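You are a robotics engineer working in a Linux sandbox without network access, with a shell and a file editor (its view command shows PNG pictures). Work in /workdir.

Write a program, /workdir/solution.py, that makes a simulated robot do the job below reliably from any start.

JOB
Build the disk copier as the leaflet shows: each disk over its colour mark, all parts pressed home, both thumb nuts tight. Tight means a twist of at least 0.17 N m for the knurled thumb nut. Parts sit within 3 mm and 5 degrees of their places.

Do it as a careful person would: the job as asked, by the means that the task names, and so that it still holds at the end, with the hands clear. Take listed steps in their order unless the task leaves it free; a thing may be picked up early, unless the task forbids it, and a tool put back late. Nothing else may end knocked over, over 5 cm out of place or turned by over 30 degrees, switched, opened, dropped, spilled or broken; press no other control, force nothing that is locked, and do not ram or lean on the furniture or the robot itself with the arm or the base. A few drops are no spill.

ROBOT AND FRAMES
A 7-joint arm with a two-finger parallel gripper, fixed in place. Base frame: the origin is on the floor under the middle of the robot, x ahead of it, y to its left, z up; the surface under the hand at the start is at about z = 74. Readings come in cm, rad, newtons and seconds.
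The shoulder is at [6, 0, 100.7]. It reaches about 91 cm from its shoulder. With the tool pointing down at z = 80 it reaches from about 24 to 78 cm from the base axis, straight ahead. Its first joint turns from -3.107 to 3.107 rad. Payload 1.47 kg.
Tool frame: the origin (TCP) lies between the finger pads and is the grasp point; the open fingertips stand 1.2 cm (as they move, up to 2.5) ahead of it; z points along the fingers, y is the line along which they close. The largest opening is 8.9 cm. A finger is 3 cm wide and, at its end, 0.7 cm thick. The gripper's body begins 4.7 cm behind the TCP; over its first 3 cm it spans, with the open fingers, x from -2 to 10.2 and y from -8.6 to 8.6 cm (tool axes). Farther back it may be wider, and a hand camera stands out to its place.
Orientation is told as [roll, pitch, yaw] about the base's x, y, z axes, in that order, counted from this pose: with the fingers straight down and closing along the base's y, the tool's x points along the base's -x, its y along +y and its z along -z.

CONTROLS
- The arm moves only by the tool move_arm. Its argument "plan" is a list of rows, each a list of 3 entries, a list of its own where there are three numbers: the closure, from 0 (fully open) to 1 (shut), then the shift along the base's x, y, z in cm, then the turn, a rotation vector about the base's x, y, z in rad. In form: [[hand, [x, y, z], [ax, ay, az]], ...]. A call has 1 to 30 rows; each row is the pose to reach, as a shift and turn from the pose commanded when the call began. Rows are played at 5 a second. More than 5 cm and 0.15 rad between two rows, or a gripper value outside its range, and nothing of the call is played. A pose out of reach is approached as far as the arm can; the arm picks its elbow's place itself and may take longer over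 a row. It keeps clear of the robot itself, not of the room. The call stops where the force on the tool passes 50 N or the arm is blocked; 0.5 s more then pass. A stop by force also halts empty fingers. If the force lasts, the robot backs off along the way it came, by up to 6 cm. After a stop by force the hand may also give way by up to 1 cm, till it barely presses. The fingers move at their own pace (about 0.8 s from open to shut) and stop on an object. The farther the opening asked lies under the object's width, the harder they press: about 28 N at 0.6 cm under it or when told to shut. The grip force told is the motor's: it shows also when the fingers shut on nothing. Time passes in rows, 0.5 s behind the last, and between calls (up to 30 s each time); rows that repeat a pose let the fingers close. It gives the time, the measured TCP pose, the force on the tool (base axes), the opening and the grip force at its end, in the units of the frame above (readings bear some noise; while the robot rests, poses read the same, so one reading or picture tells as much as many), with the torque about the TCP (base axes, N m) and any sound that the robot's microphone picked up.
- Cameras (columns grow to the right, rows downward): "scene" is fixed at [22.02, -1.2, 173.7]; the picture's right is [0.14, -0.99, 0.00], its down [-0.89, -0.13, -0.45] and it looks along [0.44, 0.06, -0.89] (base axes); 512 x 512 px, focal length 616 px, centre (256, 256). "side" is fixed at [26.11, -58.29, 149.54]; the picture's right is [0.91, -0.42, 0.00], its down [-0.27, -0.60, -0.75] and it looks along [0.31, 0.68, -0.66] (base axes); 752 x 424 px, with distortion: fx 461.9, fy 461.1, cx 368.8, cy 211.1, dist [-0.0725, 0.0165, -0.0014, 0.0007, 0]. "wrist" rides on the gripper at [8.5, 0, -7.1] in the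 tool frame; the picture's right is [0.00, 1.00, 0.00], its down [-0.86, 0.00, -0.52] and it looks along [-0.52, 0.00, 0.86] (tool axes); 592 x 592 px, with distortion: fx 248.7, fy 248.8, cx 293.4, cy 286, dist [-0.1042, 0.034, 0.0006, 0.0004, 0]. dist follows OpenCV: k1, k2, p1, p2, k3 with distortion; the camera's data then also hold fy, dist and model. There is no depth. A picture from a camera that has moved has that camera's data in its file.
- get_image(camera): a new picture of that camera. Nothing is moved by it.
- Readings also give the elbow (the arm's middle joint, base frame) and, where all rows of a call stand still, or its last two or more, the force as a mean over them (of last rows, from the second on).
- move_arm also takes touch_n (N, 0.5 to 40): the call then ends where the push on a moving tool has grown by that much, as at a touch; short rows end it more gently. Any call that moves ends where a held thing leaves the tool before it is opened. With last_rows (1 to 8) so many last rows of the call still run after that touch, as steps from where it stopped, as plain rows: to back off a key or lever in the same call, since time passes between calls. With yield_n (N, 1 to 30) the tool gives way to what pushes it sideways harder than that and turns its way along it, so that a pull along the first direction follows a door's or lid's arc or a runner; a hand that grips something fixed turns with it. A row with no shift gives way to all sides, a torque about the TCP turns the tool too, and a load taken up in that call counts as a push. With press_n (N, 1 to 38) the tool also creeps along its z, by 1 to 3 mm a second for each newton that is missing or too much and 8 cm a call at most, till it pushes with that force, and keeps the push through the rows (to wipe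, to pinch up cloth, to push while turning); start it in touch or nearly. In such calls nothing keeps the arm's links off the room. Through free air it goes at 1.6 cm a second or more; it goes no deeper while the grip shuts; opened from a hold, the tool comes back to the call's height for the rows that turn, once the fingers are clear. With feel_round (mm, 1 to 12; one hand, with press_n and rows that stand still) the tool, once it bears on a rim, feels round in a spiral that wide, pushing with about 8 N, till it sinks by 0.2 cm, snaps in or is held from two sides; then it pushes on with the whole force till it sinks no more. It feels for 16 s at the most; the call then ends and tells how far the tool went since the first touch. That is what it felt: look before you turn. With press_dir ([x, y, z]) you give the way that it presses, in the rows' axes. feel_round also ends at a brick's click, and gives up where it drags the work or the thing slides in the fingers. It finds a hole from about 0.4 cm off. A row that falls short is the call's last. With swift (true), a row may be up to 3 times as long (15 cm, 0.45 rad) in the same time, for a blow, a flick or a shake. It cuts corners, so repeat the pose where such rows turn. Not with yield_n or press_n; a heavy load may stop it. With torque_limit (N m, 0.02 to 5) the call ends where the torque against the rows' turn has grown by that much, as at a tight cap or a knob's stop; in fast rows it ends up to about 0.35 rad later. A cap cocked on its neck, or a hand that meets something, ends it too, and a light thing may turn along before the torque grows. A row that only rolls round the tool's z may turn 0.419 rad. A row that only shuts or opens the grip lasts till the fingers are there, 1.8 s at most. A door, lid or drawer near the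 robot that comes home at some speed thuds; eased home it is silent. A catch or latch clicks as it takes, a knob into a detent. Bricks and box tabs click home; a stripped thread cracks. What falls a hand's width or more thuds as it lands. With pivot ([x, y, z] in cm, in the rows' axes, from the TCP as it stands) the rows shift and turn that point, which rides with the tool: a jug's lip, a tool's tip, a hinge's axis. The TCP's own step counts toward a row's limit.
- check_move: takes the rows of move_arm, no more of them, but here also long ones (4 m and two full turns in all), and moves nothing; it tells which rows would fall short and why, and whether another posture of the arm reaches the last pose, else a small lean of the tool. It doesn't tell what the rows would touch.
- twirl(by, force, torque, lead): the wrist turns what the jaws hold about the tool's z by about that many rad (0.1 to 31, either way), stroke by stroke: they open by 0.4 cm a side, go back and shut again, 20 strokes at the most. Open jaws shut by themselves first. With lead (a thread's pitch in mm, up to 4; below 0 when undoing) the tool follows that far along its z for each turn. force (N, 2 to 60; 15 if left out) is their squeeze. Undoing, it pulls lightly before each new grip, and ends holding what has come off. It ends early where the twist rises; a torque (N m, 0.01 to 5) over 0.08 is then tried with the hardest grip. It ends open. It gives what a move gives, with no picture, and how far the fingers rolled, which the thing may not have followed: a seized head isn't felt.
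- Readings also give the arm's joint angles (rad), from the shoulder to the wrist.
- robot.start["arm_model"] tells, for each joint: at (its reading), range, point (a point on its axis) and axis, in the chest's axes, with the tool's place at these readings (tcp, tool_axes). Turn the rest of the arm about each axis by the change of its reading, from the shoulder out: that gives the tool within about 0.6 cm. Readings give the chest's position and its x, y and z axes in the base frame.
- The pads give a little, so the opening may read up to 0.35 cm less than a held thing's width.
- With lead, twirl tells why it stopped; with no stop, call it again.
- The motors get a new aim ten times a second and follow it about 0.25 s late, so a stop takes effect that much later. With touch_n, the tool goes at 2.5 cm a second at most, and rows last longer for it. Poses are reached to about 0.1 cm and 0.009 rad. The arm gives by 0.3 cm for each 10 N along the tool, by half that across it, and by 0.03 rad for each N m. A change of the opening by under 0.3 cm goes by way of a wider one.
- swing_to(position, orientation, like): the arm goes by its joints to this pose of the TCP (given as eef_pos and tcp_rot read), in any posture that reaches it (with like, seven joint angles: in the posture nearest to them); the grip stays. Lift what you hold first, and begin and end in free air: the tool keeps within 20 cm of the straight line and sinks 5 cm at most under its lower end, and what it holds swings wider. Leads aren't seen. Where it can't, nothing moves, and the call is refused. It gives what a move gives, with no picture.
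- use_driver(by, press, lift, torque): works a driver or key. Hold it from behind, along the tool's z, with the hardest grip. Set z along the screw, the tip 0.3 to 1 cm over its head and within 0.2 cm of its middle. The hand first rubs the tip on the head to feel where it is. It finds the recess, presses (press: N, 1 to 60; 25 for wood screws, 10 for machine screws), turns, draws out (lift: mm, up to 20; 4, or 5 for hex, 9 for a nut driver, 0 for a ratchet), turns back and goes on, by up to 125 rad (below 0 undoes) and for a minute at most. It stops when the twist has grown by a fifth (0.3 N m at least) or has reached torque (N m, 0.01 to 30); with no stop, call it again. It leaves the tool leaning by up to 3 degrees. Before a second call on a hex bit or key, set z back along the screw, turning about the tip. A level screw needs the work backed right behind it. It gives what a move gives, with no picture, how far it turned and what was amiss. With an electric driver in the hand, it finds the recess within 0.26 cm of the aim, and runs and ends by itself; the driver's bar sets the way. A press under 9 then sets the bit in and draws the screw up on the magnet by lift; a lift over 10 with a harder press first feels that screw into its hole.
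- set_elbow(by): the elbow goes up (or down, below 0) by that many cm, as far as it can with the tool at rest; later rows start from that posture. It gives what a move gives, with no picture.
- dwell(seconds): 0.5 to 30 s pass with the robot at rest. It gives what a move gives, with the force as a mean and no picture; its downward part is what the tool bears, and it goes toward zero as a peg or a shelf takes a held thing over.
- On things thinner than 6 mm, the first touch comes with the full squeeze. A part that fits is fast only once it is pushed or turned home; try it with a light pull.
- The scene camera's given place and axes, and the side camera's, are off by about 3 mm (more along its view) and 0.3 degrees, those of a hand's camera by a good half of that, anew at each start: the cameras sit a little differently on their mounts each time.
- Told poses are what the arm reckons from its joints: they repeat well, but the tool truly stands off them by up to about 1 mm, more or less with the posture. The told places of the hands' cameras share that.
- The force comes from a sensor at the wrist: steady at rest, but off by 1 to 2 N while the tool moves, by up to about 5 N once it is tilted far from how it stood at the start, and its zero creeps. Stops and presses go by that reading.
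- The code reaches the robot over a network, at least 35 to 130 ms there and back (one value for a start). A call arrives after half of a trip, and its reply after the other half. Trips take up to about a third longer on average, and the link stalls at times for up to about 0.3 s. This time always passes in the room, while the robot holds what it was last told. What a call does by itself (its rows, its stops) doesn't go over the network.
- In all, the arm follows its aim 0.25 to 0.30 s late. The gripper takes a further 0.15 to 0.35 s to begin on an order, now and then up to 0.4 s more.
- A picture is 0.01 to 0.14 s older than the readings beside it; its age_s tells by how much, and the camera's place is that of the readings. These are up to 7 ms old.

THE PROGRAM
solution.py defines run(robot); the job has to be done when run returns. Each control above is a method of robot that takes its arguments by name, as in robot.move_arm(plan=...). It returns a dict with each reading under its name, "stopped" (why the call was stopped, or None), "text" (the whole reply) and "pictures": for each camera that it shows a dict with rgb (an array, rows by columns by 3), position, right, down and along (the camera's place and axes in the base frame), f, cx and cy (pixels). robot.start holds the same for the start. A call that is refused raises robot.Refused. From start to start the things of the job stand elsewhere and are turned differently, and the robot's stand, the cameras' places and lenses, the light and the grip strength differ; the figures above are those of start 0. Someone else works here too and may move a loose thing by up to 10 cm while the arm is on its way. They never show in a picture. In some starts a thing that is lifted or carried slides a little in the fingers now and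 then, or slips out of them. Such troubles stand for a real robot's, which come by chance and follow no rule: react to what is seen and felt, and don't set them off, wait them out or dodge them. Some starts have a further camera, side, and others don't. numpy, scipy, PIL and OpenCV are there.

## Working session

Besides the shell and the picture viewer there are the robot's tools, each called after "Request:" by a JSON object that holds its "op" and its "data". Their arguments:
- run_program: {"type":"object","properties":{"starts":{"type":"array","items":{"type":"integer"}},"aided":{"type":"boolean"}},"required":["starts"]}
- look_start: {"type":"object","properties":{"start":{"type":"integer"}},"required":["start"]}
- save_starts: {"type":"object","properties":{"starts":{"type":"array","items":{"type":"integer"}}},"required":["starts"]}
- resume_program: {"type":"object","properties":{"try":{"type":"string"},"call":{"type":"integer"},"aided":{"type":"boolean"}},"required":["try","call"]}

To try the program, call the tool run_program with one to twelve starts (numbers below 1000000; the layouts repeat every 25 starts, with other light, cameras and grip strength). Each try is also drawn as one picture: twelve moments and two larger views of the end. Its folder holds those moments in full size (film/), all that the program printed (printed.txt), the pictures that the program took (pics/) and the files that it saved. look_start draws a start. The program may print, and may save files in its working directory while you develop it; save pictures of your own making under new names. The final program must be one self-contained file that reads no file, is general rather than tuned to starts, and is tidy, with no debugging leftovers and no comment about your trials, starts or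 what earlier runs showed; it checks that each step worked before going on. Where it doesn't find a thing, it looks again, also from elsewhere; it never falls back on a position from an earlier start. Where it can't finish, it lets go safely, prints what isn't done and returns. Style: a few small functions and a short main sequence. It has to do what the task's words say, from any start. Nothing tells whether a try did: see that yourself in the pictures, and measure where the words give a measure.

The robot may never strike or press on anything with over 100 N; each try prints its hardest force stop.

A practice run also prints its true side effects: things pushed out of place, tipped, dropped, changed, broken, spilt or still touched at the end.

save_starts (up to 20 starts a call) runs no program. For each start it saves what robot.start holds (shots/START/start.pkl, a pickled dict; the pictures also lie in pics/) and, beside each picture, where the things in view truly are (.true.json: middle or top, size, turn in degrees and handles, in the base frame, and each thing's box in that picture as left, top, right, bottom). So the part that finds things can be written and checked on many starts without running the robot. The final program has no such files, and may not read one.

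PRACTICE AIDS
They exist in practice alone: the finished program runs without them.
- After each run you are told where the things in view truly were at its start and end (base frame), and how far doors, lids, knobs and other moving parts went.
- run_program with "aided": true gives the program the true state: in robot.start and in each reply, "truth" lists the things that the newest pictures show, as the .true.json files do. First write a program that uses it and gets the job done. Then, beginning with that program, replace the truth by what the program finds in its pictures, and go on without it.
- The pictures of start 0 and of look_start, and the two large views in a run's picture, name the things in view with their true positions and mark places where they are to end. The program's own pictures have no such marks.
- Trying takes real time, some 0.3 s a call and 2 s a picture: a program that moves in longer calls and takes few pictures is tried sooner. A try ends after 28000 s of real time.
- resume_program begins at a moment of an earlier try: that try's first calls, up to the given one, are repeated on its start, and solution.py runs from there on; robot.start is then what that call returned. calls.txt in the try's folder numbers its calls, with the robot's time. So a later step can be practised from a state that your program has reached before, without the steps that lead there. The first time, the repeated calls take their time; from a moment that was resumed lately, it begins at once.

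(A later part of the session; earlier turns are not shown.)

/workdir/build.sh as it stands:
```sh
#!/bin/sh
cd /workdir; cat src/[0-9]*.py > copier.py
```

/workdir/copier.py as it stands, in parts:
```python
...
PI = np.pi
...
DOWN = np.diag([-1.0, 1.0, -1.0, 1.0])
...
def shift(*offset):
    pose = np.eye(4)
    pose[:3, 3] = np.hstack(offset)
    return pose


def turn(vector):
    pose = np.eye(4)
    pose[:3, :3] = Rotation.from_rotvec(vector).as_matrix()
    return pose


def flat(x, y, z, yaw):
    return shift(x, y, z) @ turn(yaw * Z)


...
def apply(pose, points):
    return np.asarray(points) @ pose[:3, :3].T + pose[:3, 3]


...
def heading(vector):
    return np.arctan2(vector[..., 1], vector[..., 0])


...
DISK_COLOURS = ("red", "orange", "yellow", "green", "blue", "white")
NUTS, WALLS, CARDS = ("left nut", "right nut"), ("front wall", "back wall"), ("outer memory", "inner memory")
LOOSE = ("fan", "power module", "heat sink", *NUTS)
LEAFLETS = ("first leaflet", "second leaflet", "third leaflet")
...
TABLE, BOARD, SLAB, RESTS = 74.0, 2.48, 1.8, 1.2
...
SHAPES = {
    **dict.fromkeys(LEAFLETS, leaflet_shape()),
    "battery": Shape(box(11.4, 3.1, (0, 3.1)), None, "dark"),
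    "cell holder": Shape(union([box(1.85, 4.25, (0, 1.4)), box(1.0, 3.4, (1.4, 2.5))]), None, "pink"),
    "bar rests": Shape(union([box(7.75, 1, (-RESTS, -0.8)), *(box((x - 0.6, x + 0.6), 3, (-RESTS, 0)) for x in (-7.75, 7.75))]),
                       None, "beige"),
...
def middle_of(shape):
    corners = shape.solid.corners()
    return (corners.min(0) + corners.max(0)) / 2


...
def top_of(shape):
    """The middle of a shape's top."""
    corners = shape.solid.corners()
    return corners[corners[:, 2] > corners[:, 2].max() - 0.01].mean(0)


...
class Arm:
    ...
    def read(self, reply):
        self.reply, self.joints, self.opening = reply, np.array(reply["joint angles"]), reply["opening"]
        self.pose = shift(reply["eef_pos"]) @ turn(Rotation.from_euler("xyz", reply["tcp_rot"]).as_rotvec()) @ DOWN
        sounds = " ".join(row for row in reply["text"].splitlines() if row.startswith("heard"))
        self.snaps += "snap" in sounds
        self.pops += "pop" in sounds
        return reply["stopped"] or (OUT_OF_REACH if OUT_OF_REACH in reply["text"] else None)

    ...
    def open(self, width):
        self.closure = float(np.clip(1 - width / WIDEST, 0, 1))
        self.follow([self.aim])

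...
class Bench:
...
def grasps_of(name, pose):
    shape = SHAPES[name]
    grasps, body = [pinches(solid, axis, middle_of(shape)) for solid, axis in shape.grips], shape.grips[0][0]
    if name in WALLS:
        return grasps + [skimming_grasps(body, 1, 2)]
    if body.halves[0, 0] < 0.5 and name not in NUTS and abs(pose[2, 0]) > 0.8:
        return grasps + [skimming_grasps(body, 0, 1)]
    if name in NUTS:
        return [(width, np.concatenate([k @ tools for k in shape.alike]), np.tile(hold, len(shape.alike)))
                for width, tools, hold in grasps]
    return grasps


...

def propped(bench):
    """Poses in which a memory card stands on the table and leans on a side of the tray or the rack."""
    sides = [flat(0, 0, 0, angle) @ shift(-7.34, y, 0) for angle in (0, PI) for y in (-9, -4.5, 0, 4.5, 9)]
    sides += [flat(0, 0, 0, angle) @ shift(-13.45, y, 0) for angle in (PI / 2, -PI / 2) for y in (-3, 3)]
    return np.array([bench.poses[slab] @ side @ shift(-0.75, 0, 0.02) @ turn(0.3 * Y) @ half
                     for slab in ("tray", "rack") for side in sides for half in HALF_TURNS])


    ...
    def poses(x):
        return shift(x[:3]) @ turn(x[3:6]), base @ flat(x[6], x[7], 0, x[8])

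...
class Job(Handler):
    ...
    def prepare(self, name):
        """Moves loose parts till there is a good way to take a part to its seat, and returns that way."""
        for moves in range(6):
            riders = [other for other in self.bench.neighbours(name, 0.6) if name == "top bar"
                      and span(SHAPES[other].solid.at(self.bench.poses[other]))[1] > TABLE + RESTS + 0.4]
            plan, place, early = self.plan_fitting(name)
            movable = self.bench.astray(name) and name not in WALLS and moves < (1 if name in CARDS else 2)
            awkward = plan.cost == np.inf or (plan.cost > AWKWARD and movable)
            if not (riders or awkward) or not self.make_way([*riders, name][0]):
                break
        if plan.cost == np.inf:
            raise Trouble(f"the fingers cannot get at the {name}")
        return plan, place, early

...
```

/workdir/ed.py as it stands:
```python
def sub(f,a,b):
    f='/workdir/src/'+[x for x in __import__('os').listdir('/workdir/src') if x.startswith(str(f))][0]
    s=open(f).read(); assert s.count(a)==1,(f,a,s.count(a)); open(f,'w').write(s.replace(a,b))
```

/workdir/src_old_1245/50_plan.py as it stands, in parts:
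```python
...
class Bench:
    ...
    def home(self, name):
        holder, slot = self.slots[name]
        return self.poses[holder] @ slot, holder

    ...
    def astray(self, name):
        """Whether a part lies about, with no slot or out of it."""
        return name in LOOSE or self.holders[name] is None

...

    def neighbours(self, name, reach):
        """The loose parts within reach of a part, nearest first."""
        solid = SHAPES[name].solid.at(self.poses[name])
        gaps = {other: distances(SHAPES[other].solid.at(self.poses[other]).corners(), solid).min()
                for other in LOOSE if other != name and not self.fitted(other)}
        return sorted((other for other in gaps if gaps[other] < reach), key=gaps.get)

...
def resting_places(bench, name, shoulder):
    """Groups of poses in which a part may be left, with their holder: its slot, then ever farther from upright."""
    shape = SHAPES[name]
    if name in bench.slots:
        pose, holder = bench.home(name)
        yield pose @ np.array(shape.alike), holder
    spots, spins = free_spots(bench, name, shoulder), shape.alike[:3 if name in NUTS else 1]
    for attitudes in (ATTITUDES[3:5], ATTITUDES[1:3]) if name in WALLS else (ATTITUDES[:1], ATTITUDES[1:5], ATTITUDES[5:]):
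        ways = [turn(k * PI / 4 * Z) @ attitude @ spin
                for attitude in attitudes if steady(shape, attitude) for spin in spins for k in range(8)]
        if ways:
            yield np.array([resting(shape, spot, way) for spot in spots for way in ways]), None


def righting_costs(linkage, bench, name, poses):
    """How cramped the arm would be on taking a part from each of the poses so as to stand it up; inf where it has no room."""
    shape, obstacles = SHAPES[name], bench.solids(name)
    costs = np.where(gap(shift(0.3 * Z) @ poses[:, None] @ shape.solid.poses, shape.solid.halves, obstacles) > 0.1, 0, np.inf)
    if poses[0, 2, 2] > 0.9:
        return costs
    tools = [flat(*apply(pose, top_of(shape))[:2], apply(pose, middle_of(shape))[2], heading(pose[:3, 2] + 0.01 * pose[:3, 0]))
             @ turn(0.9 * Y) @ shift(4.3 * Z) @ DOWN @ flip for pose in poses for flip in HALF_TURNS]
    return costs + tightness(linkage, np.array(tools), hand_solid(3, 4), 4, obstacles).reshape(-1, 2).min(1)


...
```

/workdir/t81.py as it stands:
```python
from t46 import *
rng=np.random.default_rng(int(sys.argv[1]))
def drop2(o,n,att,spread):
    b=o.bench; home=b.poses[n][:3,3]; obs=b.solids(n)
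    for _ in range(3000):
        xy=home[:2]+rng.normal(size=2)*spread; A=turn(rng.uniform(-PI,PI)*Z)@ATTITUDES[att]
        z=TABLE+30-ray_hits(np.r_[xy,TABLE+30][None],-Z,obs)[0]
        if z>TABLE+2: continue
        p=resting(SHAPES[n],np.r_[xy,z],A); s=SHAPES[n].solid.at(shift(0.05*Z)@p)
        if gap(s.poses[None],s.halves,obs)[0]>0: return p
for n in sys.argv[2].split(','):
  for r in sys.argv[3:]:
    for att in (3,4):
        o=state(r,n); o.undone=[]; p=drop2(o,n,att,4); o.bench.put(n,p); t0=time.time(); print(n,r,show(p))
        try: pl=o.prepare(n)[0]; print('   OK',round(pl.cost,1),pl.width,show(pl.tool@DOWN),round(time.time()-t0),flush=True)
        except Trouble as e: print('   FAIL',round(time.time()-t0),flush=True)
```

```bash
cd /workdir && python - <<'E'
from ed import sub
P='src/50_plan.py'
s=open(P).read(); a=s.index('def propped'); b=s.index('    spots, spins = free_spots')
s=s[:a]+'''def propped(bench, shape):
    """Poses in which a plate stands on the table and leans on a side of the tray or the rack, as steeply as it will stay."""
    half, middle = shape.grips[0][0].halves[0, 0], middle_of(shape)[2]
    lean = np.arccos(SLAB / max(middle + 0.4, SLAB + 0.09))
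    foot = shift(-(half + 0.05) / np.cos(lean) - np.tan(lean) * (SLAB - half * np.sin(lean)), 0, half * np.sin(lean))
    sides = [turn(angle * Z) @ shift(-7.34, y, 0) for angle in (0, PI) for y in (-9, -4.5, 0, 4.5, 9)]
    sides += [turn(angle * Z) @ shift(-13.45, y, 0) for angle in (PI / 2, -PI / 2) for y in (-3, 3)]
    return np.array([bench.poses[slab] @ side @ foot @ turn(lean * Y) for slab in ("tray", "rack") for side in sides])


def resting_places(bench, name, shoulder):
    """Groups of poses in which a part may be left, with their holder: its slot, then ever farther from upright."""
    shape = SHAPES[name]
    if name in bench.slots and name not in CARDS:      # a card's slot is too narrow to find again
        pose, holder = bench.home(name)
        yield pose @ np.array(shape.alike), holder
    for half in HALF_TURNS if name in PLATES else ():
        yield propped(bench, shape) @ half, None
'''+s[b:]
open(P,'w').write(s)
sub(50,'body.halves[0, 0] < 0.5 and name not in NUTS and abs','name in PLATES and abs')
sub(50,'''    tools = [flat(*apply(pose, top_of(shape))[:2], apply(pose, middle_of(shape))[2], heading(pose[:3, 2] + 0.01 * pose[:3, 0]))
             @ turn(0.9 * Y) @ shift(4.7 * Z) @ DOWN @ flip for pose in poses for flip in HALF_TURNS]
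''','''    tops, middles = (poses @ np.r_[point, 1] for point in (top_of(shape), middle_of(shape)))
    tools = [flat(*top[:2], max(top[2], middle[2]), heading(pose[:3, 2] + 0.01 * pose[:3, 0])) @ turn(0.9 * Y)
             @ shift(4.7 * Z) @ DOWN @ flip for pose, top, middle in zip(poses, tops, middles) for flip in HALF_TURNS]
''')
sub(20,'''LOOSE = (''','''PLATES = (*CARDS, "dust filter", *(f"{colour} disk" for colour in DISK_COLOURS))
LOOSE = (''')
sub(50,'''    def neighbours(self''','''    def swap(self, a, b):
        for table in (self.poses, self.holders, self.slots):
            table[a], table[b] = table[b], table[a]

    def neighbours(self''')
sub(70,'''        for moves in range(6):
''','''        if name == CARDS[0] and self.bench.astray(name) and not self.bench.astray(CARDS[1]):
            self.bench.swap(*CARDS)      # they are alike, and the one that still stands is in the other's way
        for moves in range(6):
''')
E
./build.sh; sed -i 's/for att in (3,4):/for att in (3,4):/; s/p=drop2(o,n,att,4)/p=drop2(o,n,att,7 if "disk" in n else 3.5)/' t81.py
timeout 550 python t81.py 0 "inner memory" 023_start326 023_start328 023_start343 023_start348 023_start335 023_start327 023_start333 023_start346 > a.out 2>&1 & timeout 550 python t81.py 1 "dust filter" 023_start326 023_start328 023_start343 023_start348 023_start335 023_start327 023_start333 023_start346 > b.out 2>&1; wait; cat a.out b.out
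```

```text
inner memory 023_start326 [71.21, -30.07, 75.95, 165.25, 90.0, 0.0]
       inner memory 9.0 [-2.36, 0.0, 2.14, 0.0, -37.5, 0.0] -> [53.39, 25.54, 74.06, 0.04, 18.77, -89.21] None
   OK 7.7 6.8 [-0.99, 0.0, 3.9, 0.0, -22.5, 0.0] 6
inner memory 023_start326 [68.41, -31.09, 75.94, 148.59, -90.0, 0.0]
       inner memory 7.7 [2.11, 0.0, 2.73, 180.0, 82.5, 180.0] -> [60.38, -31.42, 75.94, 45.0, -90.0, 0.0] None
       inner memory 9.1 [2.36, 0.0, 2.14, -0.0, -37.5, 180.0] -> [53.39, 25.54, 74.06, -0.04, -18.77, 90.79] None
       inner memory 6.5 [0.53, 0.0, 4.09, -0.0, -22.5, 180.0] -> [57.89, 25.6, 74.06, -0.04, -18.77, 90.79] None
       inner memory 6.5 [0.53, 0.0, 4.09, -0.0, -22.5, 180.0] -> [57.89, 25.6, 74.06, -0.04, -18.77, 90.79] None
       inner memory 6.5 [0.53, 0.0, 4.09, -0.0, -22.5, 180.0] -> [57.89, 25.6, 74.06, -0.04, -18.77, 90.79] None
       inner memory 6.5 [0.53, 0.0, 4.09, -0.0, -22.5, 180.0] -> [57.89, 25.6, 74.06, -0.04, -18.77, 90.79] None
   FAIL 93
inner memory 023_start328 [72.45, -22.08, 75.96, -15.7, 90.0, 0.0]
       inner memory 7.6 [-2.11, 0.0, 2.73, 180.0, 82.5, -0.0] -> [47.44, 7.4, 74.15, -135.0, 90.0, 0.0] None
       inner memory 9.0 [-2.36, 0.0, 2.14, 0.0, -37.5, 0.0] -> [71.49, 13.25, 74.05, -0.02, 18.68, 90.63] None
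       inner memory 8.4 [-1.88, 0.0, 3.13, 0.0, -37.5, 0.0] -> [71.49, 13.25, 74.05, -0.02, 18.68, 90.63] None
       inner memory 8.4 [-1.88, 0.0, 3.13, 0.0, -37.5, 0.0] -> [71.49, 13.25, 74.05, -0.02, 18.68, 90.63] None
       inner memory 8.4 [-1.88, 0.0, 3.13, 0.0, -37.5, 0.0] -> [71.49, 13.25, 74.05, -0.02, 18.68, 90.63] None
       inner memory 8.4 [-1.88, 0.0, 3.13, 0.0, -37.5, 0.0] -> [71.49, 13.25, 74.05, -0.02, 18.68, 90.63] None
   FAIL 42
inner memory 023_start328 [63.4, -27.2, 75.94, -179.01, -90.0, 0.0]
       inner memory 14.4 [2.26, 0.0, 1.76, 0.0, 75.0, 0.0] -> [53.31, 29.34, 74.04, -0.02, -18.66, 90.64] None
       inner memory 6.5 [0.53, 0.0, 4.09, -0.0, -22.5, 180.0] -> [57.99, 13.1, 74.05, 0.02, -18.68, -89.37] None
       inner memory 6.5 [0.53, 0.0, 4.09, -0.0, -22.5, 180.0] -> [57.99, 13.1, 74.05, 0.02, -18.68, -89.37] None
       inner memory 6.5 [0.53, 0.0, 4.09, -0.0, -22.5, 180.0] -> [57.99, 13.1, 74.05, 0.02, -18.68, -89.37] None
       inner memory 6.5 [0.53, 0.0, 4.09, -0.0, -22.5, 180.0] -> [57.99, 13.1, 74.05, 0.02, -18.68, -89.37] None
       inner memory 6.5 [0.53, 0.0, 4.09, -0.0, -22.5, 180.0] -> [57.99, 13.1, 74.05, 0.02, -18.68, -89.37] None
   FAIL 103
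inner memory 023_start343 [60.74, -27.03, 75.95, -82.68, 90.0, 0.0]
       inner memory 9.0 [-2.36, 0.0, 2.14, 0.0, -37.5, 0.0] -> [53.33, -32.95, 74.05, 0.0, 18.71, 91.88] None
   OK 9.4 0.3 [0.0, -0.22, 5.11, 0.0, -7.5, 90.0] 5
inner memory 023_start343 [67.95, -26.3, 75.94, 14.93, -90.0, 0.0]
       inner memory 9.4 [2.42, 0.0, 1.99, -0.0, -45.0, 180.0] -> [53.33, -32.95, 74.05, -0.0, -18.71, -88.12] None
   OK 9.4 0.3 [-0.0, 0.22, 5.11, 0.0, -7.5, -90.0] 6
inner memory 023_start348 [70.41, -30.02, 75.95, 169.8, 90.0, 0.0]
       inner memory 9.3 [-2.42, 0.0, 1.99, 0.0, -45.0, 0.0] -> [57.79, 20.72, 74.05, 0.02, 18.71, -90.04] None
   OK 6.8 6.8 [-0.99, 0.0, 3.9, 0.0, -22.5, 0.0] 4
inner memory 023_start348 [73.17, -35.06, 75.94, 52.99, -90.0, 0.0]
   FAIL 5
inner memory 023_start335 [68.88, -24.82, 75.96, -179.0, 90.0, 0.0]
       inner memory 10.9 [-2.44, 0.0, 2.36, 0.0, -52.5, 0.0] -> [53.29, 30.81, 74.05, 0.04, 18.72, -89.96] None
   OK 8.5 6.8 [-1.12, 0.0, 3.73, 0.0, -15.0, 0.0] 5
inner memory 023_start335 [61.87, -25.51, 75.94, 54.17, -90.0, 0.0]
       inner memory 9.1 [2.36, 0.0, 2.14, -0.0, -37.5, 180.0] -> [62.29, 30.81, 74.06, -0.04, -18.72, 90.04] None
       inner memory 6.8 [1.23, 0.0, 3.81, -0.0, -22.5, 180.0] -> [53.29, 30.81, 74.05, -0.04, -18.72, 90.04] None
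       inner memory 6.5 [0.53, 0.0, 4.09, -0.0, -22.5, 180.0] -> [71.54, -21.78, 74.06, 0.02, -18.73, -1.23] None
   OK 9.4 0.3 [0.0, -0.22, 5.11, 0.0, -7.5, 90.0] 29
inner memory 023_start327 [66.78, -34.72, 75.95, 131.37, 90.0, 0.0]
       inner memory 9.1 [-2.36, 0.0, 2.14, 0.0, -37.5, 0.0] -> [57.87, -26.41, 74.06, -0.02, 18.72, -90.3] None
   OK 6.7 6.8 [-0.68, 0.0, 4.05, 0.0, -15.0, 0.0] 4
inner memory 023_start327 [71.77, -35.75, 75.94, -68.31, -90.0, 0.0]
       inner memory 9.1 [2.36, 0.0, 2.14, -0.0, -37.5, 180.0] -> [57.87, -26.41, 74.06, 0.02, -18.72, 89.7] None
   OK 9.4 0.3 [0.0, -0.22, 5.11, 0.0, -7.5, 90.0] 7
inner memory 023_start333 [61.6, -24.15, 75.95, -156.26, 90.0, 0.0]
       inner memory 7.3 [-1.94, 0.0, 1.5, 0.0, -90.0, 0.0] -> [47.49, -23.86, 75.94, 135.0, 90.0, 0.0] None
   OK 10.7 6.8 [-2.26, 0.0, 2.44, 0.0, -30.0, 0.0] 9
inner memory 023_start333 [68.4, -28.85, 75.94, -64.13, -90.0, 0.0]
       inner memory 9.3 [2.36, 0.0, 2.14, -0.0, -37.5, 180.0] -> [55.88, -14.16, 74.06, -0.03, -18.73, 87.63] None
   OK 9.4 0.3 [0.0, -0.22, 5.11, -0.0, 7.5, -90.0] 7
inner memory 023_start346 [72.6, -22.17, 75.95, 39.02, 90.0, 0.0]
       inner memory 7.6 [-2.11, 0.0, 2.73, 180.0, 82.5, -0.0] -> [54.04, -26.74, 75.95, 135.0, 90.0, 0.0] None
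   OK 10.7 6.8 [-2.26, 0.0, 2.44, 0.0, -30.0, 0.0] 9
inner memory 023_start346 [69.03, -19.69, 75.94, 44.35, -90.0, 0.0]
       inner memory 9.1 [2.36, 0.0, 2.14, -0.0, -37.5, 180.0] -> [54.64, 30.59, 74.05, 0.01, -18.67, 91.51] None
       inner memory 6.5 [0.53, 0.0, 4.09, -0.0, -22.5, 180.0] -> [71.35, -17.27, 74.05, 0.02, -18.71, 88.04] None
   OK 9.4 0.3 [-0.0, 0.22, 5.11, 0.0, -7.5, -90.0] 22
dust filter 023_start326 [45.91, 18.21, 76.02, -17.85, 90.0, 0.0]
       dust filter 7.0 [-2.01, 0.0, 3.09, 180.0, 90.0, 0.0] -> [65.07, -29.82, 76.03, 135.0, 90.0, 0.0] None
       dust filter 6.9 [-2.48, 0.0, 2.85, 0.0, 60.0, 180.0] -> [53.33, -18.12, 74.21, 0.04, 65.2, -89.98] None
   OK 6.8 2.12 [-1.43, 0.0, 8.77, 0.0, -45.0, 0.0] 19
dust filter 023_start326 [56.3, 18.39, 76.02, 13.73, -90.0, 0.0]
       dust filter 8.8 [2.01, 0.0, 3.44, 180.0, -90.0, 0.0] -> [65.07, -29.82, 76.03, 45.0, -90.0, 0.0] None
       dust filter 6.9 [2.48, 0.0, 2.85, 0.0, 60.0, 0.0] -> [53.33, -18.12, 74.21, -0.04, -65.2, 90.02] None
   OK 6.8 2.12 [1.43, 0.0, 8.77, -0.0, -45.0, 180.0] 27
dust filter 023_start328 [54.3, 25.23, 76.03, -173.07, 90.0, 0.0]
       dust filter 9.6 [-1.79, 0.0, 8.41, 0.0, 45.0, 180.0] -> [51.4, 21.18, 74.4, 0.01, 0.02, -179.36] rack
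   OK 3.9 2.12 [0.0, 0.0, 8.87, 0.0, -7.5, 0.0] 9
dust filter 023_start328 [45.67, 15.56, 74.23, 14.84, -90.0, 0.0]
       dust filter 7.0 [2.19, 0.0, 1.88, -0.0, -82.5, -180.0] -> [53.32, -35.76, 74.21, 0.04, -65.2, -90.31] None
   OK 6.8 2.12 [1.43, 0.0, 8.77, -0.0, -45.0, 180.0] 13
dust filter 023_start343 [53.67, 22.65, 76.02, -169.17, 90.0, 0.0]
       dust filter 9.2 [-1.61, 0.0, 8.59, 0.0, 45.0, 180.0] -> [51.33, 22.63, 74.39, -0.05, 0.04, -179.95] rack
   OK 4.0 2.12 [0.0, 0.0, 8.87, 0.0, -7.5, 0.0] 8
dust filter 023_start343 [46.63, 31.72, 76.03, 150.23, -90.0, 0.0]
       dust filter 3.5 [1.49, 0.0, 2.66, -0.0, -75.0, -180.0] -> [62.57, -35.97, 74.22, 0.0, -65.23, -88.01] None
   OK 6.8 2.12 [1.43, 0.0, 8.77, -0.0, -45.0, 180.0] 11
dust filter 023_start348 [54.21, 9.85, 76.03, -126.95, 90.0, 0.0]
       dust filter 9.2 [-2.37, 0.0, 3.85, 0.0, -37.5, 0.0] -> [78.13, -36.29, 74.21, -0.08, 65.2, -178.93] None
   OK 6.7 2.12 [-1.61, 0.0, 8.59, 0.0, 45.0, 180.0] 9
dust filter 023_start348 [46.81, 15.61, 76.02, 122.36, -90.0, 0.0]
       dust filter 7.0 [2.01, 0.0, 3.09, 180.0, -90.0, 0.0] -> [45.41, -13.81, 74.23, -90.0, -90.0, 0.0] None
       dust filter 9.2 [2.37, 0.0, 3.85, -0.0, -37.5, 180.0] -> [78.13, -36.29, 74.21, 0.08, -65.2, 1.07] None
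   OK 6.7 2.12 [1.61, 0.0, 8.59, 0.0, 45.0, 0.0] 26
dust filter 023_start335 [51.02, 19.11, 76.02, -91.09, 90.0, 0.0]
   FAIL 14
dust filter 023_start335 [51.1, 28.29, 76.02, 65.98, -90.0, 0.0]
       dust filter 7.6 [2.49, 0.0, 3.18, -0.0, -52.5, 180.0] -> [52.55, -35.86, 74.2, 0.17, -65.17, -91.3] None
   OK 6.8 2.12 [1.43, 0.0, 8.77, -0.0, -45.0, 180.0] 13
dust filter 023_start327 [52.74, 5.99, 76.02, -108.85, 90.0, 0.0]
   FAIL 18
dust filter 023_start327 [46.22, 18.68, 76.03, 127.88, -90.0, 0.0]
       dust filter 6.1 [2.33, 0.0, 2.19, -0.0, -75.0, -180.0] -> [53.24, -46.07, 74.18, 0.01, -65.07, -90.15] None
       dust filter 6.5 [1.55, 0.0, 8.51, -0.0, -15.0, 180.0] -> [50.36, 12.53, 74.4, 0.05, -0.02, -3.81] rack
   OK 4.3 2.12 [0.0, 0.0, 8.93, -0.0, -15.0, 180.0] 21
dust filter 023_start333 [47.96, 24.6, 76.03, -52.46, 90.0, 0.0]
       dust filter 6.1 [-2.19, 0.0, 1.88, 0.0, 82.5, -180.0] -> [60.46, -11.06, 74.23, 0.05, 65.29, -92.19] None
       dust filter 6.3 [-1.66, 0.0, 8.32, 0.0, 37.5, 180.0] -> [51.43, 27.5, 74.4, -0.01, 0.01, 179.7] rack
   OK 4.6 2.12 [-0.0, 0.0, 8.93, 0.0, -15.0, 0.0] 14
dust filter 023_start333 [48.47, 31.98, 76.03, 109.82, -90.0, 0.0]
       dust filter 9.8 [2.48, 0.0, 2.98, 180.0, 60.0, 180.0] -> [55.96, -10.89, 74.23, -0.05, -65.29, 87.81] None
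       dust filter 6.3 [1.66, 0.0, 8.32, 0.0, 37.5, 0.0] -> [51.43, 27.5, 74.4, 0.01, -0.01, -0.3] rack
   OK 4.6 2.12 [0.0, 0.0, 8.93, -0.0, -15.0, 180.0] 16
dust filter 023_start346 [44.03, 17.36, 76.03, -32.22, 90.0, 0.0]
       dust filter 7.0 [-2.01, 0.0, 3.09, 180.0, 90.0, 0.0] -> [55.75, -22.25, 76.03, 135.0, 90.0, 0.0] None
       dust filter 11.5 [-2.25, 0.0, 4.52, 0.0, -30.0, 0.0] -> [48.36, 22.28, 74.4, -0.0, 0.01, 1.51] rack
   OK 3.9 2.12 [0.0, 0.0, 8.87, 0.0, -7.5, 0.0] 17
dust filter 023_start346 [45.85, 27.31, 76.03, 150.87, -90.0, 0.0]
       dust filter 8.2 [2.42, 0.0, 2.51, -0.0, -67.5, -180.0] -> [66.13, -36.88, 74.2, 0.01, -65.15, -91.84] None
   OK 6.7 2.12 [1.61, 0.0, 8.59, 0.0, 45.0, 0.0] 11
```

```bash
cd /workdir && python - <<'E'
from ed import sub
sub(50,'lean = np.arccos(SLAB / max(middle + 0.4, SLAB + 0.09))','lean = np.arccos(min(SLAB / (1.1 * middle), 0.98))')
E
./build.sh
timeout 400 python t81.py 0 "inner memory" 023_start326 023_start328 023_start343 023_start348 023_start335 023_start327  > a.out 2>&1 & timeout 400 python t81.py 1 "yellow disk" 023_start326 023_start328 023_start343 023_start348 023_start335 023_start327  > b.out 2>&1; wait; cat a.out b.out
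```

```text
inner memory 023_start326 [71.21, -30.07, 75.95, 165.25, 90.0, 0.0]
       inner memory 9.9 [-2.36, 0.0, 2.14, 0.0, -37.5, 0.0] -> [62.39, 25.42, 74.04, 0.04, 11.58, -89.21] None
   OK 6.8 6.8 [-0.87, 0.0, 3.8, 0.0, -15.0, 0.0] 5
inner memory 023_start326 [68.41, -31.09, 75.94, 148.59, -90.0, 0.0]
       inner memory 7.7 [2.11, 0.0, 2.73, 180.0, 82.5, 180.0] -> [60.38, -31.42, 75.94, 45.0, -90.0, 0.0] None
       inner memory 10.0 [2.36, 0.0, 2.14, -0.0, -37.5, 180.0] -> [62.39, 25.42, 74.04, -0.04, -11.58, 90.79] None
       inner memory 12.1 [0.23, 0.0, 4.56, 0.0, 45.0, 0.0] -> [71.31, -37.4, 74.03, -0.01, 11.46, 89.91] None
   OK 7.7 0.3 [-0.0, 0.22, 5.11, 0.0, 7.5, 90.0] 23
inner memory 023_start328 [72.45, -22.08, 75.96, -15.7, 90.0, 0.0]
       inner memory 7.6 [-2.11, 0.0, 2.73, 180.0, 82.5, -0.0] -> [47.44, 7.4, 74.15, -135.0, 90.0, 0.0] None
       inner memory 10.0 [-2.36, 0.0, 2.14, 0.0, -37.5, 0.0] -> [71.49, 13.49, 74.03, -0.02, 11.49, 90.63] None
       inner memory 7.2 [-1.73, 0.0, 3.59, 0.0, -22.5, 0.0] -> [71.49, 13.49, 74.03, -0.02, 11.49, 90.63] None
       inner memory 7.2 [-1.73, 0.0, 3.59, 0.0, -22.5, 0.0] -> [71.49, 13.49, 74.03, -0.02, 11.49, 90.63] None
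       inner memory 7.2 [-1.73, 0.0, 3.59, 0.0, -22.5, 0.0] -> [71.49, 13.49, 74.03, -0.02, 11.49, 90.63] None
       inner memory 7.2 [-1.73, 0.0, 3.59, 0.0, -22.5, 0.0] -> [71.49, 13.49, 74.03, -0.02, 11.49, 90.63] None
   FAIL 35
inner memory 023_start328 [63.4, -27.2, 75.94, -179.01, -90.0, 0.0]
       inner memory 7.4 [1.94, 0.0, 1.5, -0.0, 90.0, 0.0] -> [47.44, 7.4, 74.14, -45.0, -90.0, 0.0] None
       inner memory 10.0 [2.36, 0.0, 2.14, -0.0, -37.5, 180.0] -> [71.49, 13.49, 74.03, 0.02, -11.49, -89.37] None
       inner memory 7.2 [1.73, 0.0, 3.59, -0.0, -22.5, 180.0] -> [71.49, 13.49, 74.03, 0.02, -11.49, -89.37] None
       inner memory 7.2 [1.73, 0.0, 3.59, -0.0, -22.5, 180.0] -> [71.49, 13.49, 74.03, 0.02, -11.49, -89.37] None
       inner memory 7.2 [1.73, 0.0, 3.59, -0.0, -22.5, 180.0] -> [71.49, 13.49, 74.03, 0.02, -11.49, -89.37] None
       inner memory 7.2 [1.73, 0.0, 3.59, -0.0, -22.5, 180.0] -> [71.49, 13.49, 74.03, 0.02, -11.49, -89.37] None
   FAIL 82
inner memory 023_start343 [60.74, -27.03, 75.95, -82.68, 90.0, 0.0]
       inner memory 9.9 [-2.36, 0.0, 2.14, 0.0, -37.5, 0.0] -> [53.32, -32.71, 74.03, 0.0, 11.51, 91.88] None
   OK 7.5 0.3 [0.0, 0.0, 4.88, 0.0, 0.0, 90.0] 5
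inner memory 023_start343 [67.95, -26.3, 75.94, 14.93, -90.0, 0.0]
       inner memory 10.1 [2.42, 0.0, 2.51, -0.0, -45.0, 180.0] -> [53.32, 30.54, 74.03, -0.04, -11.53, 90.06] None
   OK 7.9 0.3 [0.0, 0.0, 4.88, 0.0, 0.0, 90.0] 7
inner memory 023_start348 [70.41, -30.02, 75.95, 169.8, 90.0, 0.0]
       inner memory 10.0 [-2.42, 0.0, 2.51, 0.0, -45.0, 0.0] -> [57.79, 20.48, 74.03, 0.02, 11.52, -90.04] None
   OK 6.1 6.8 [-0.63, 0.0, 3.86, 0.0, -15.0, 0.0] 4
inner memory 023_start348 [73.17, -35.06, 75.94, 52.99, -90.0, 0.0]
   FAIL 5
inner memory 023_start335 [68.88, -24.82, 75.96, -179.0, 90.0, 0.0]
       inner memory 11.4 [-2.44, 0.0, 2.53, 0.0, -52.5, 0.0] -> [53.29, 30.57, 74.03, 0.04, 11.53, -89.97] None
   OK 7.3 6.8 [-0.63, 0.0, 3.86, 0.0, -15.0, 0.0] 5
inner memory 023_start335 [61.87, -25.51, 75.94, 54.17, -90.0, 0.0]
       inner memory 10.0 [2.26, 0.0, 2.44, -0.0, -30.0, 180.0] -> [62.29, 30.57, 74.04, -0.04, -11.53, 90.03] None
       inner memory 13.3 [0.23, 0.0, 4.56, 0.0, 45.0, 0.0] -> [57.06, -32.38, 74.03, -0.06, 11.46, 88.76] None
   OK 7.3 6.8 [-0.63, 0.0, 3.86, 0.0, -15.0, 0.0] 16
inner memory 023_start327 [66.78, -34.72, 75.95, 131.37, 90.0, 0.0]
       inner memory 9.9 [-2.36, 0.0, 2.14, 0.0, -37.5, 0.0] -> [57.87, -26.65, 74.04, -0.01, 11.53, -90.3] None
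   OK 6.1 6.8 [-0.63, 0.0, 3.86, 0.0, -15.0, 0.0] 4
inner memory 023_start327 [71.77, -35.75, 75.94, -68.31, -90.0, 0.0]
       inner memory 10.0 [2.36, 0.0, 2.14, -0.0, -37.5, 180.0] -> [57.87, -26.65, 74.04, 0.01, -11.53, 89.7] None
   OK 7.5 0.3 [0.0, 0.0, 4.88, 0.0, 0.0, -90.0] 6
yellow disk 023_start326 [57.37, 20.65, 76.27, 27.6, 90.0, 0.0]
       yellow disk 5.0 [-1.82, 0.0, 4.74, 0.0, -82.5, 0.0] -> [53.32, 31.12, 74.48, 0.25, 73.58, -89.03] None
       yellow disk 11.1 [-0.84, -1.71, 13.14, 0.0, 37.5, 180.0] -> [71.57, 11.66, 74.39, 0.07, 0.16, -89.27] rack
   OK 2.1 7.0 [0.8, 0.0, 9.3, 0.0, 0.0, -180.0] 10
yellow disk 023_start326 [65.73, 12.8, 76.25, -6.4, -90.0, 0.0]
       yellow disk 11.4 [1.99, 0.0, 4.34, 0.0, 67.5, 0.0] -> [71.57, 11.66, 74.39, 0.07, 0.16, -89.27] rack
   OK 2.1 7.0 [0.8, 0.0, 9.3, 0.0, 0.0, -180.0] 3
yellow disk 023_start328 [64.64, 6.55, 76.27, -32.22, 90.0, 0.0]
       yellow disk 4.9 [-1.82, 0.0, 4.74, 0.0, 82.5, -180.0] -> [53.44, -10.62, 74.45, 0.06, 73.41, -90.22] None
       yellow disk 11.7 [-0.27, -1.71, 12.81, 0.0, -7.5, 0.0] -> [71.57, 15.28, 74.41, 0.08, 0.01, -89.38] rack
   OK 2.1 7.0 [0.8, 0.0, 9.3, 0.0, 0.0, -180.0] 10
yellow disk 023_start328 [64.26, 19.36, 76.27, 57.73, -90.0, 0.0]
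       yellow disk 9.4 [2.06, 0.0, 5.28, 0.0, 45.0, 0.0] -> [71.57, 15.28, 74.41, 0.08, 0.01, -89.38] rack
   OK 2.1 7.0 [0.8, 0.0, 9.3, 0.0, 0.0, -180.0] 4
yellow disk 023_start343 [51.42, 19.55, 76.25, 43.05, 90.0, 0.0]
       yellow disk 4.9 [-1.82, 0.0, 4.74, 0.0, -82.5, 0.0] -> [58.15, -38.37, 74.46, -0.01, 73.46, 91.99] None
       yellow disk 12.3 [-0.78, -1.71, 13.08, 0.0, 30.0, 180.0] -> [71.36, 16.6, 74.41, 0.09, 0.04, -90.04] rack
   OK 2.1 7.0 [0.8, 0.0, 9.3, 0.0, 0.0, -180.0] 11
yellow disk 023_start343 [61.01, 23.15, 76.27, -87.53, -90.0, 0.0]
       yellow disk 6.6 [1.31, 0.0, 8.76, -0.0, -60.0, 180.0] -> [71.36, 16.6, 74.41, 0.09, 0.04, -90.04] rack
   OK 2.1 7.0 [0.8, 0.0, 9.3, 0.0, 0.0, -180.0] 4
yellow disk 023_start348 [50.15, 15.13, 76.26, 47.63, 90.0, 0.0]
       yellow disk 10.1 [-1.99, 0.0, 4.34, 0.0, 67.5, -180.0] -> [45.41, -9.92, 74.0, 0.0, 0.0, 90.0] None
   OK 2.1 7.0 [0.8, 0.0, 9.3, 0.0, 0.0, -180.0] 13
yellow disk 023_start348 [65.06, 3.5, 76.25, 150.37, -90.0, 0.0]
       yellow disk 5.1 [1.77, 0.0, 8.4, -0.0, 90.0, 0.0] -> [45.1, -23.65, 74.47, -90.0, -90.0, 0.0] None
       yellow disk 9.5 [2.06, 0.0, 5.28, -0.0, -45.0, 180.0] -> [71.28, 6.57, 74.4, 0.05, 0.05, -90.04] rack
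   OK 2.1 7.0 [0.8, 0.0, 9.3, 0.0, 0.0, -180.0] 16
yellow disk 023_start335 [61.54, 27.91, 76.27, 73.72, 90.0, 0.0]
       yellow disk 6.2 [-1.96, 0.0, 1.31, 180.0, -82.5, 180.0] -> [57.55, -10.81, 74.46, 0.24, 73.45, -90.92] None
       yellow disk 11.8 [-0.27, -1.71, 12.81, 0.0, -7.5, 0.0] -> [71.26, 16.57, 74.41, 0.11, 0.05, -90.16] rack
   OK 2.1 7.0 [0.8, 0.0, 9.3, 0.0, 0.0, -180.0] 13
yellow disk 023_start335 [68.35, 6.68, 76.29, -38.7, -90.0, 0.0]
       yellow disk 10.0 [2.02, 0.0, 8.94, -0.0, -37.5, 180.0] -> [71.26, 16.57, 74.41, 0.11, 0.05, -90.16] rack
   OK 2.1 7.0 [0.8, 0.0, 9.3, 0.0, 0.0, -180.0] 5
yellow disk 023_start327 [52.96, -0.08, 76.25, -69.7, 90.0, 0.0]
       yellow disk 3.2 [-1.41, 0.0, 1.86, 0.0, -75.0, 0.0] -> [57.73, 25.85, 74.46, 0.24, 73.5, -93.53] None
       yellow disk 10.8 [-0.68, 0.0, 11.48, 0.0, -37.5, 0.0] -> [69.91, 5.31, 74.4, 0.07, 0.08, -93.76] rack
   OK 2.3 7.0 [1.1, 0.0, 9.3, 0.0, 0.0, 0.0] 11
yellow disk 023_start327 [71.26, -4.92, 76.25, -20.6, -90.0, 0.0]
       yellow disk 11.2 [1.89, 0.0, 9.46, 0.0, 67.5, 0.0] -> [69.91, 5.31, 74.4, 0.07, 0.08, -93.76] rack
   OK 2.3 7.0 [1.1, 0.0, 9.3, 0.0, 0.0, 0.0] 4
```

```bash
cd /workdir && ls && wc -l src/*.py
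```

```text
__pycache__
a.out
b.out
b0.pkl
ba.py
build.sh
cal0.pkl
copier.py
dev.py
dev_exec.py
dm.py
drops.py
drops2.py
dv.py
dx.py
ed.py
ev.sh
ex.py
fd.py
fitb.py
full.py
ih.py
j0.pkl
jf.py
lg.sh
m0.py
ov.py
pics
rp.py
rp1.out
rp2.out
runs
shots
solution.py
solution_031.py
src
src_old_0000
src_old_0230
src_old_0430
src_old_0630
src_old_0750
src_old_0910
src_old_1050
src_old_1245
src_old_2132
st.py
start0
sv.py
t1.py
t10.py
t11.py
t12.py
t2.py
t20.py
t21.py
t22.py
t23.py
t24.py
t25.py
t26.py
t27.py
t27m.py
t28.py
t29.py
t3.py
t30.py
t31.py
t32.py
t33.py
t34.py
t35.py
t4.py
t40.py
t41.py
t42.py
t43.py
t44.py
t45.py
t46.py
t47.py
t48.py
t5.py
t50.py
t51.py
t52.py
t53.py
t54.py
t55.py
t56.py
t57.py
t58.py
t59.py
t6.py
t60.py
t61.py
t62.py
t63.py
t64.py
t65.py
t66.py
t67.py
t68.py
t69.py
t7.py
t70.py
t71.py
t72.py
t73.py
t74.out
t74.py
t75.py
t76.py
t77.py
t78.py
t79.py
t8.py
t80.py
t81.py
t9.py
tr.py
tw.py
v
  159 src/10_geometry.py
  195 src/20_parts.py
  181 src/30_vision.py
  178 src/35_find.py
  149 src/40_arm.py
  275 src/50_plan.py
  328 src/55_scout.py
  233 src/60_job.py
  172 src/70_main.py
 1870 total
```

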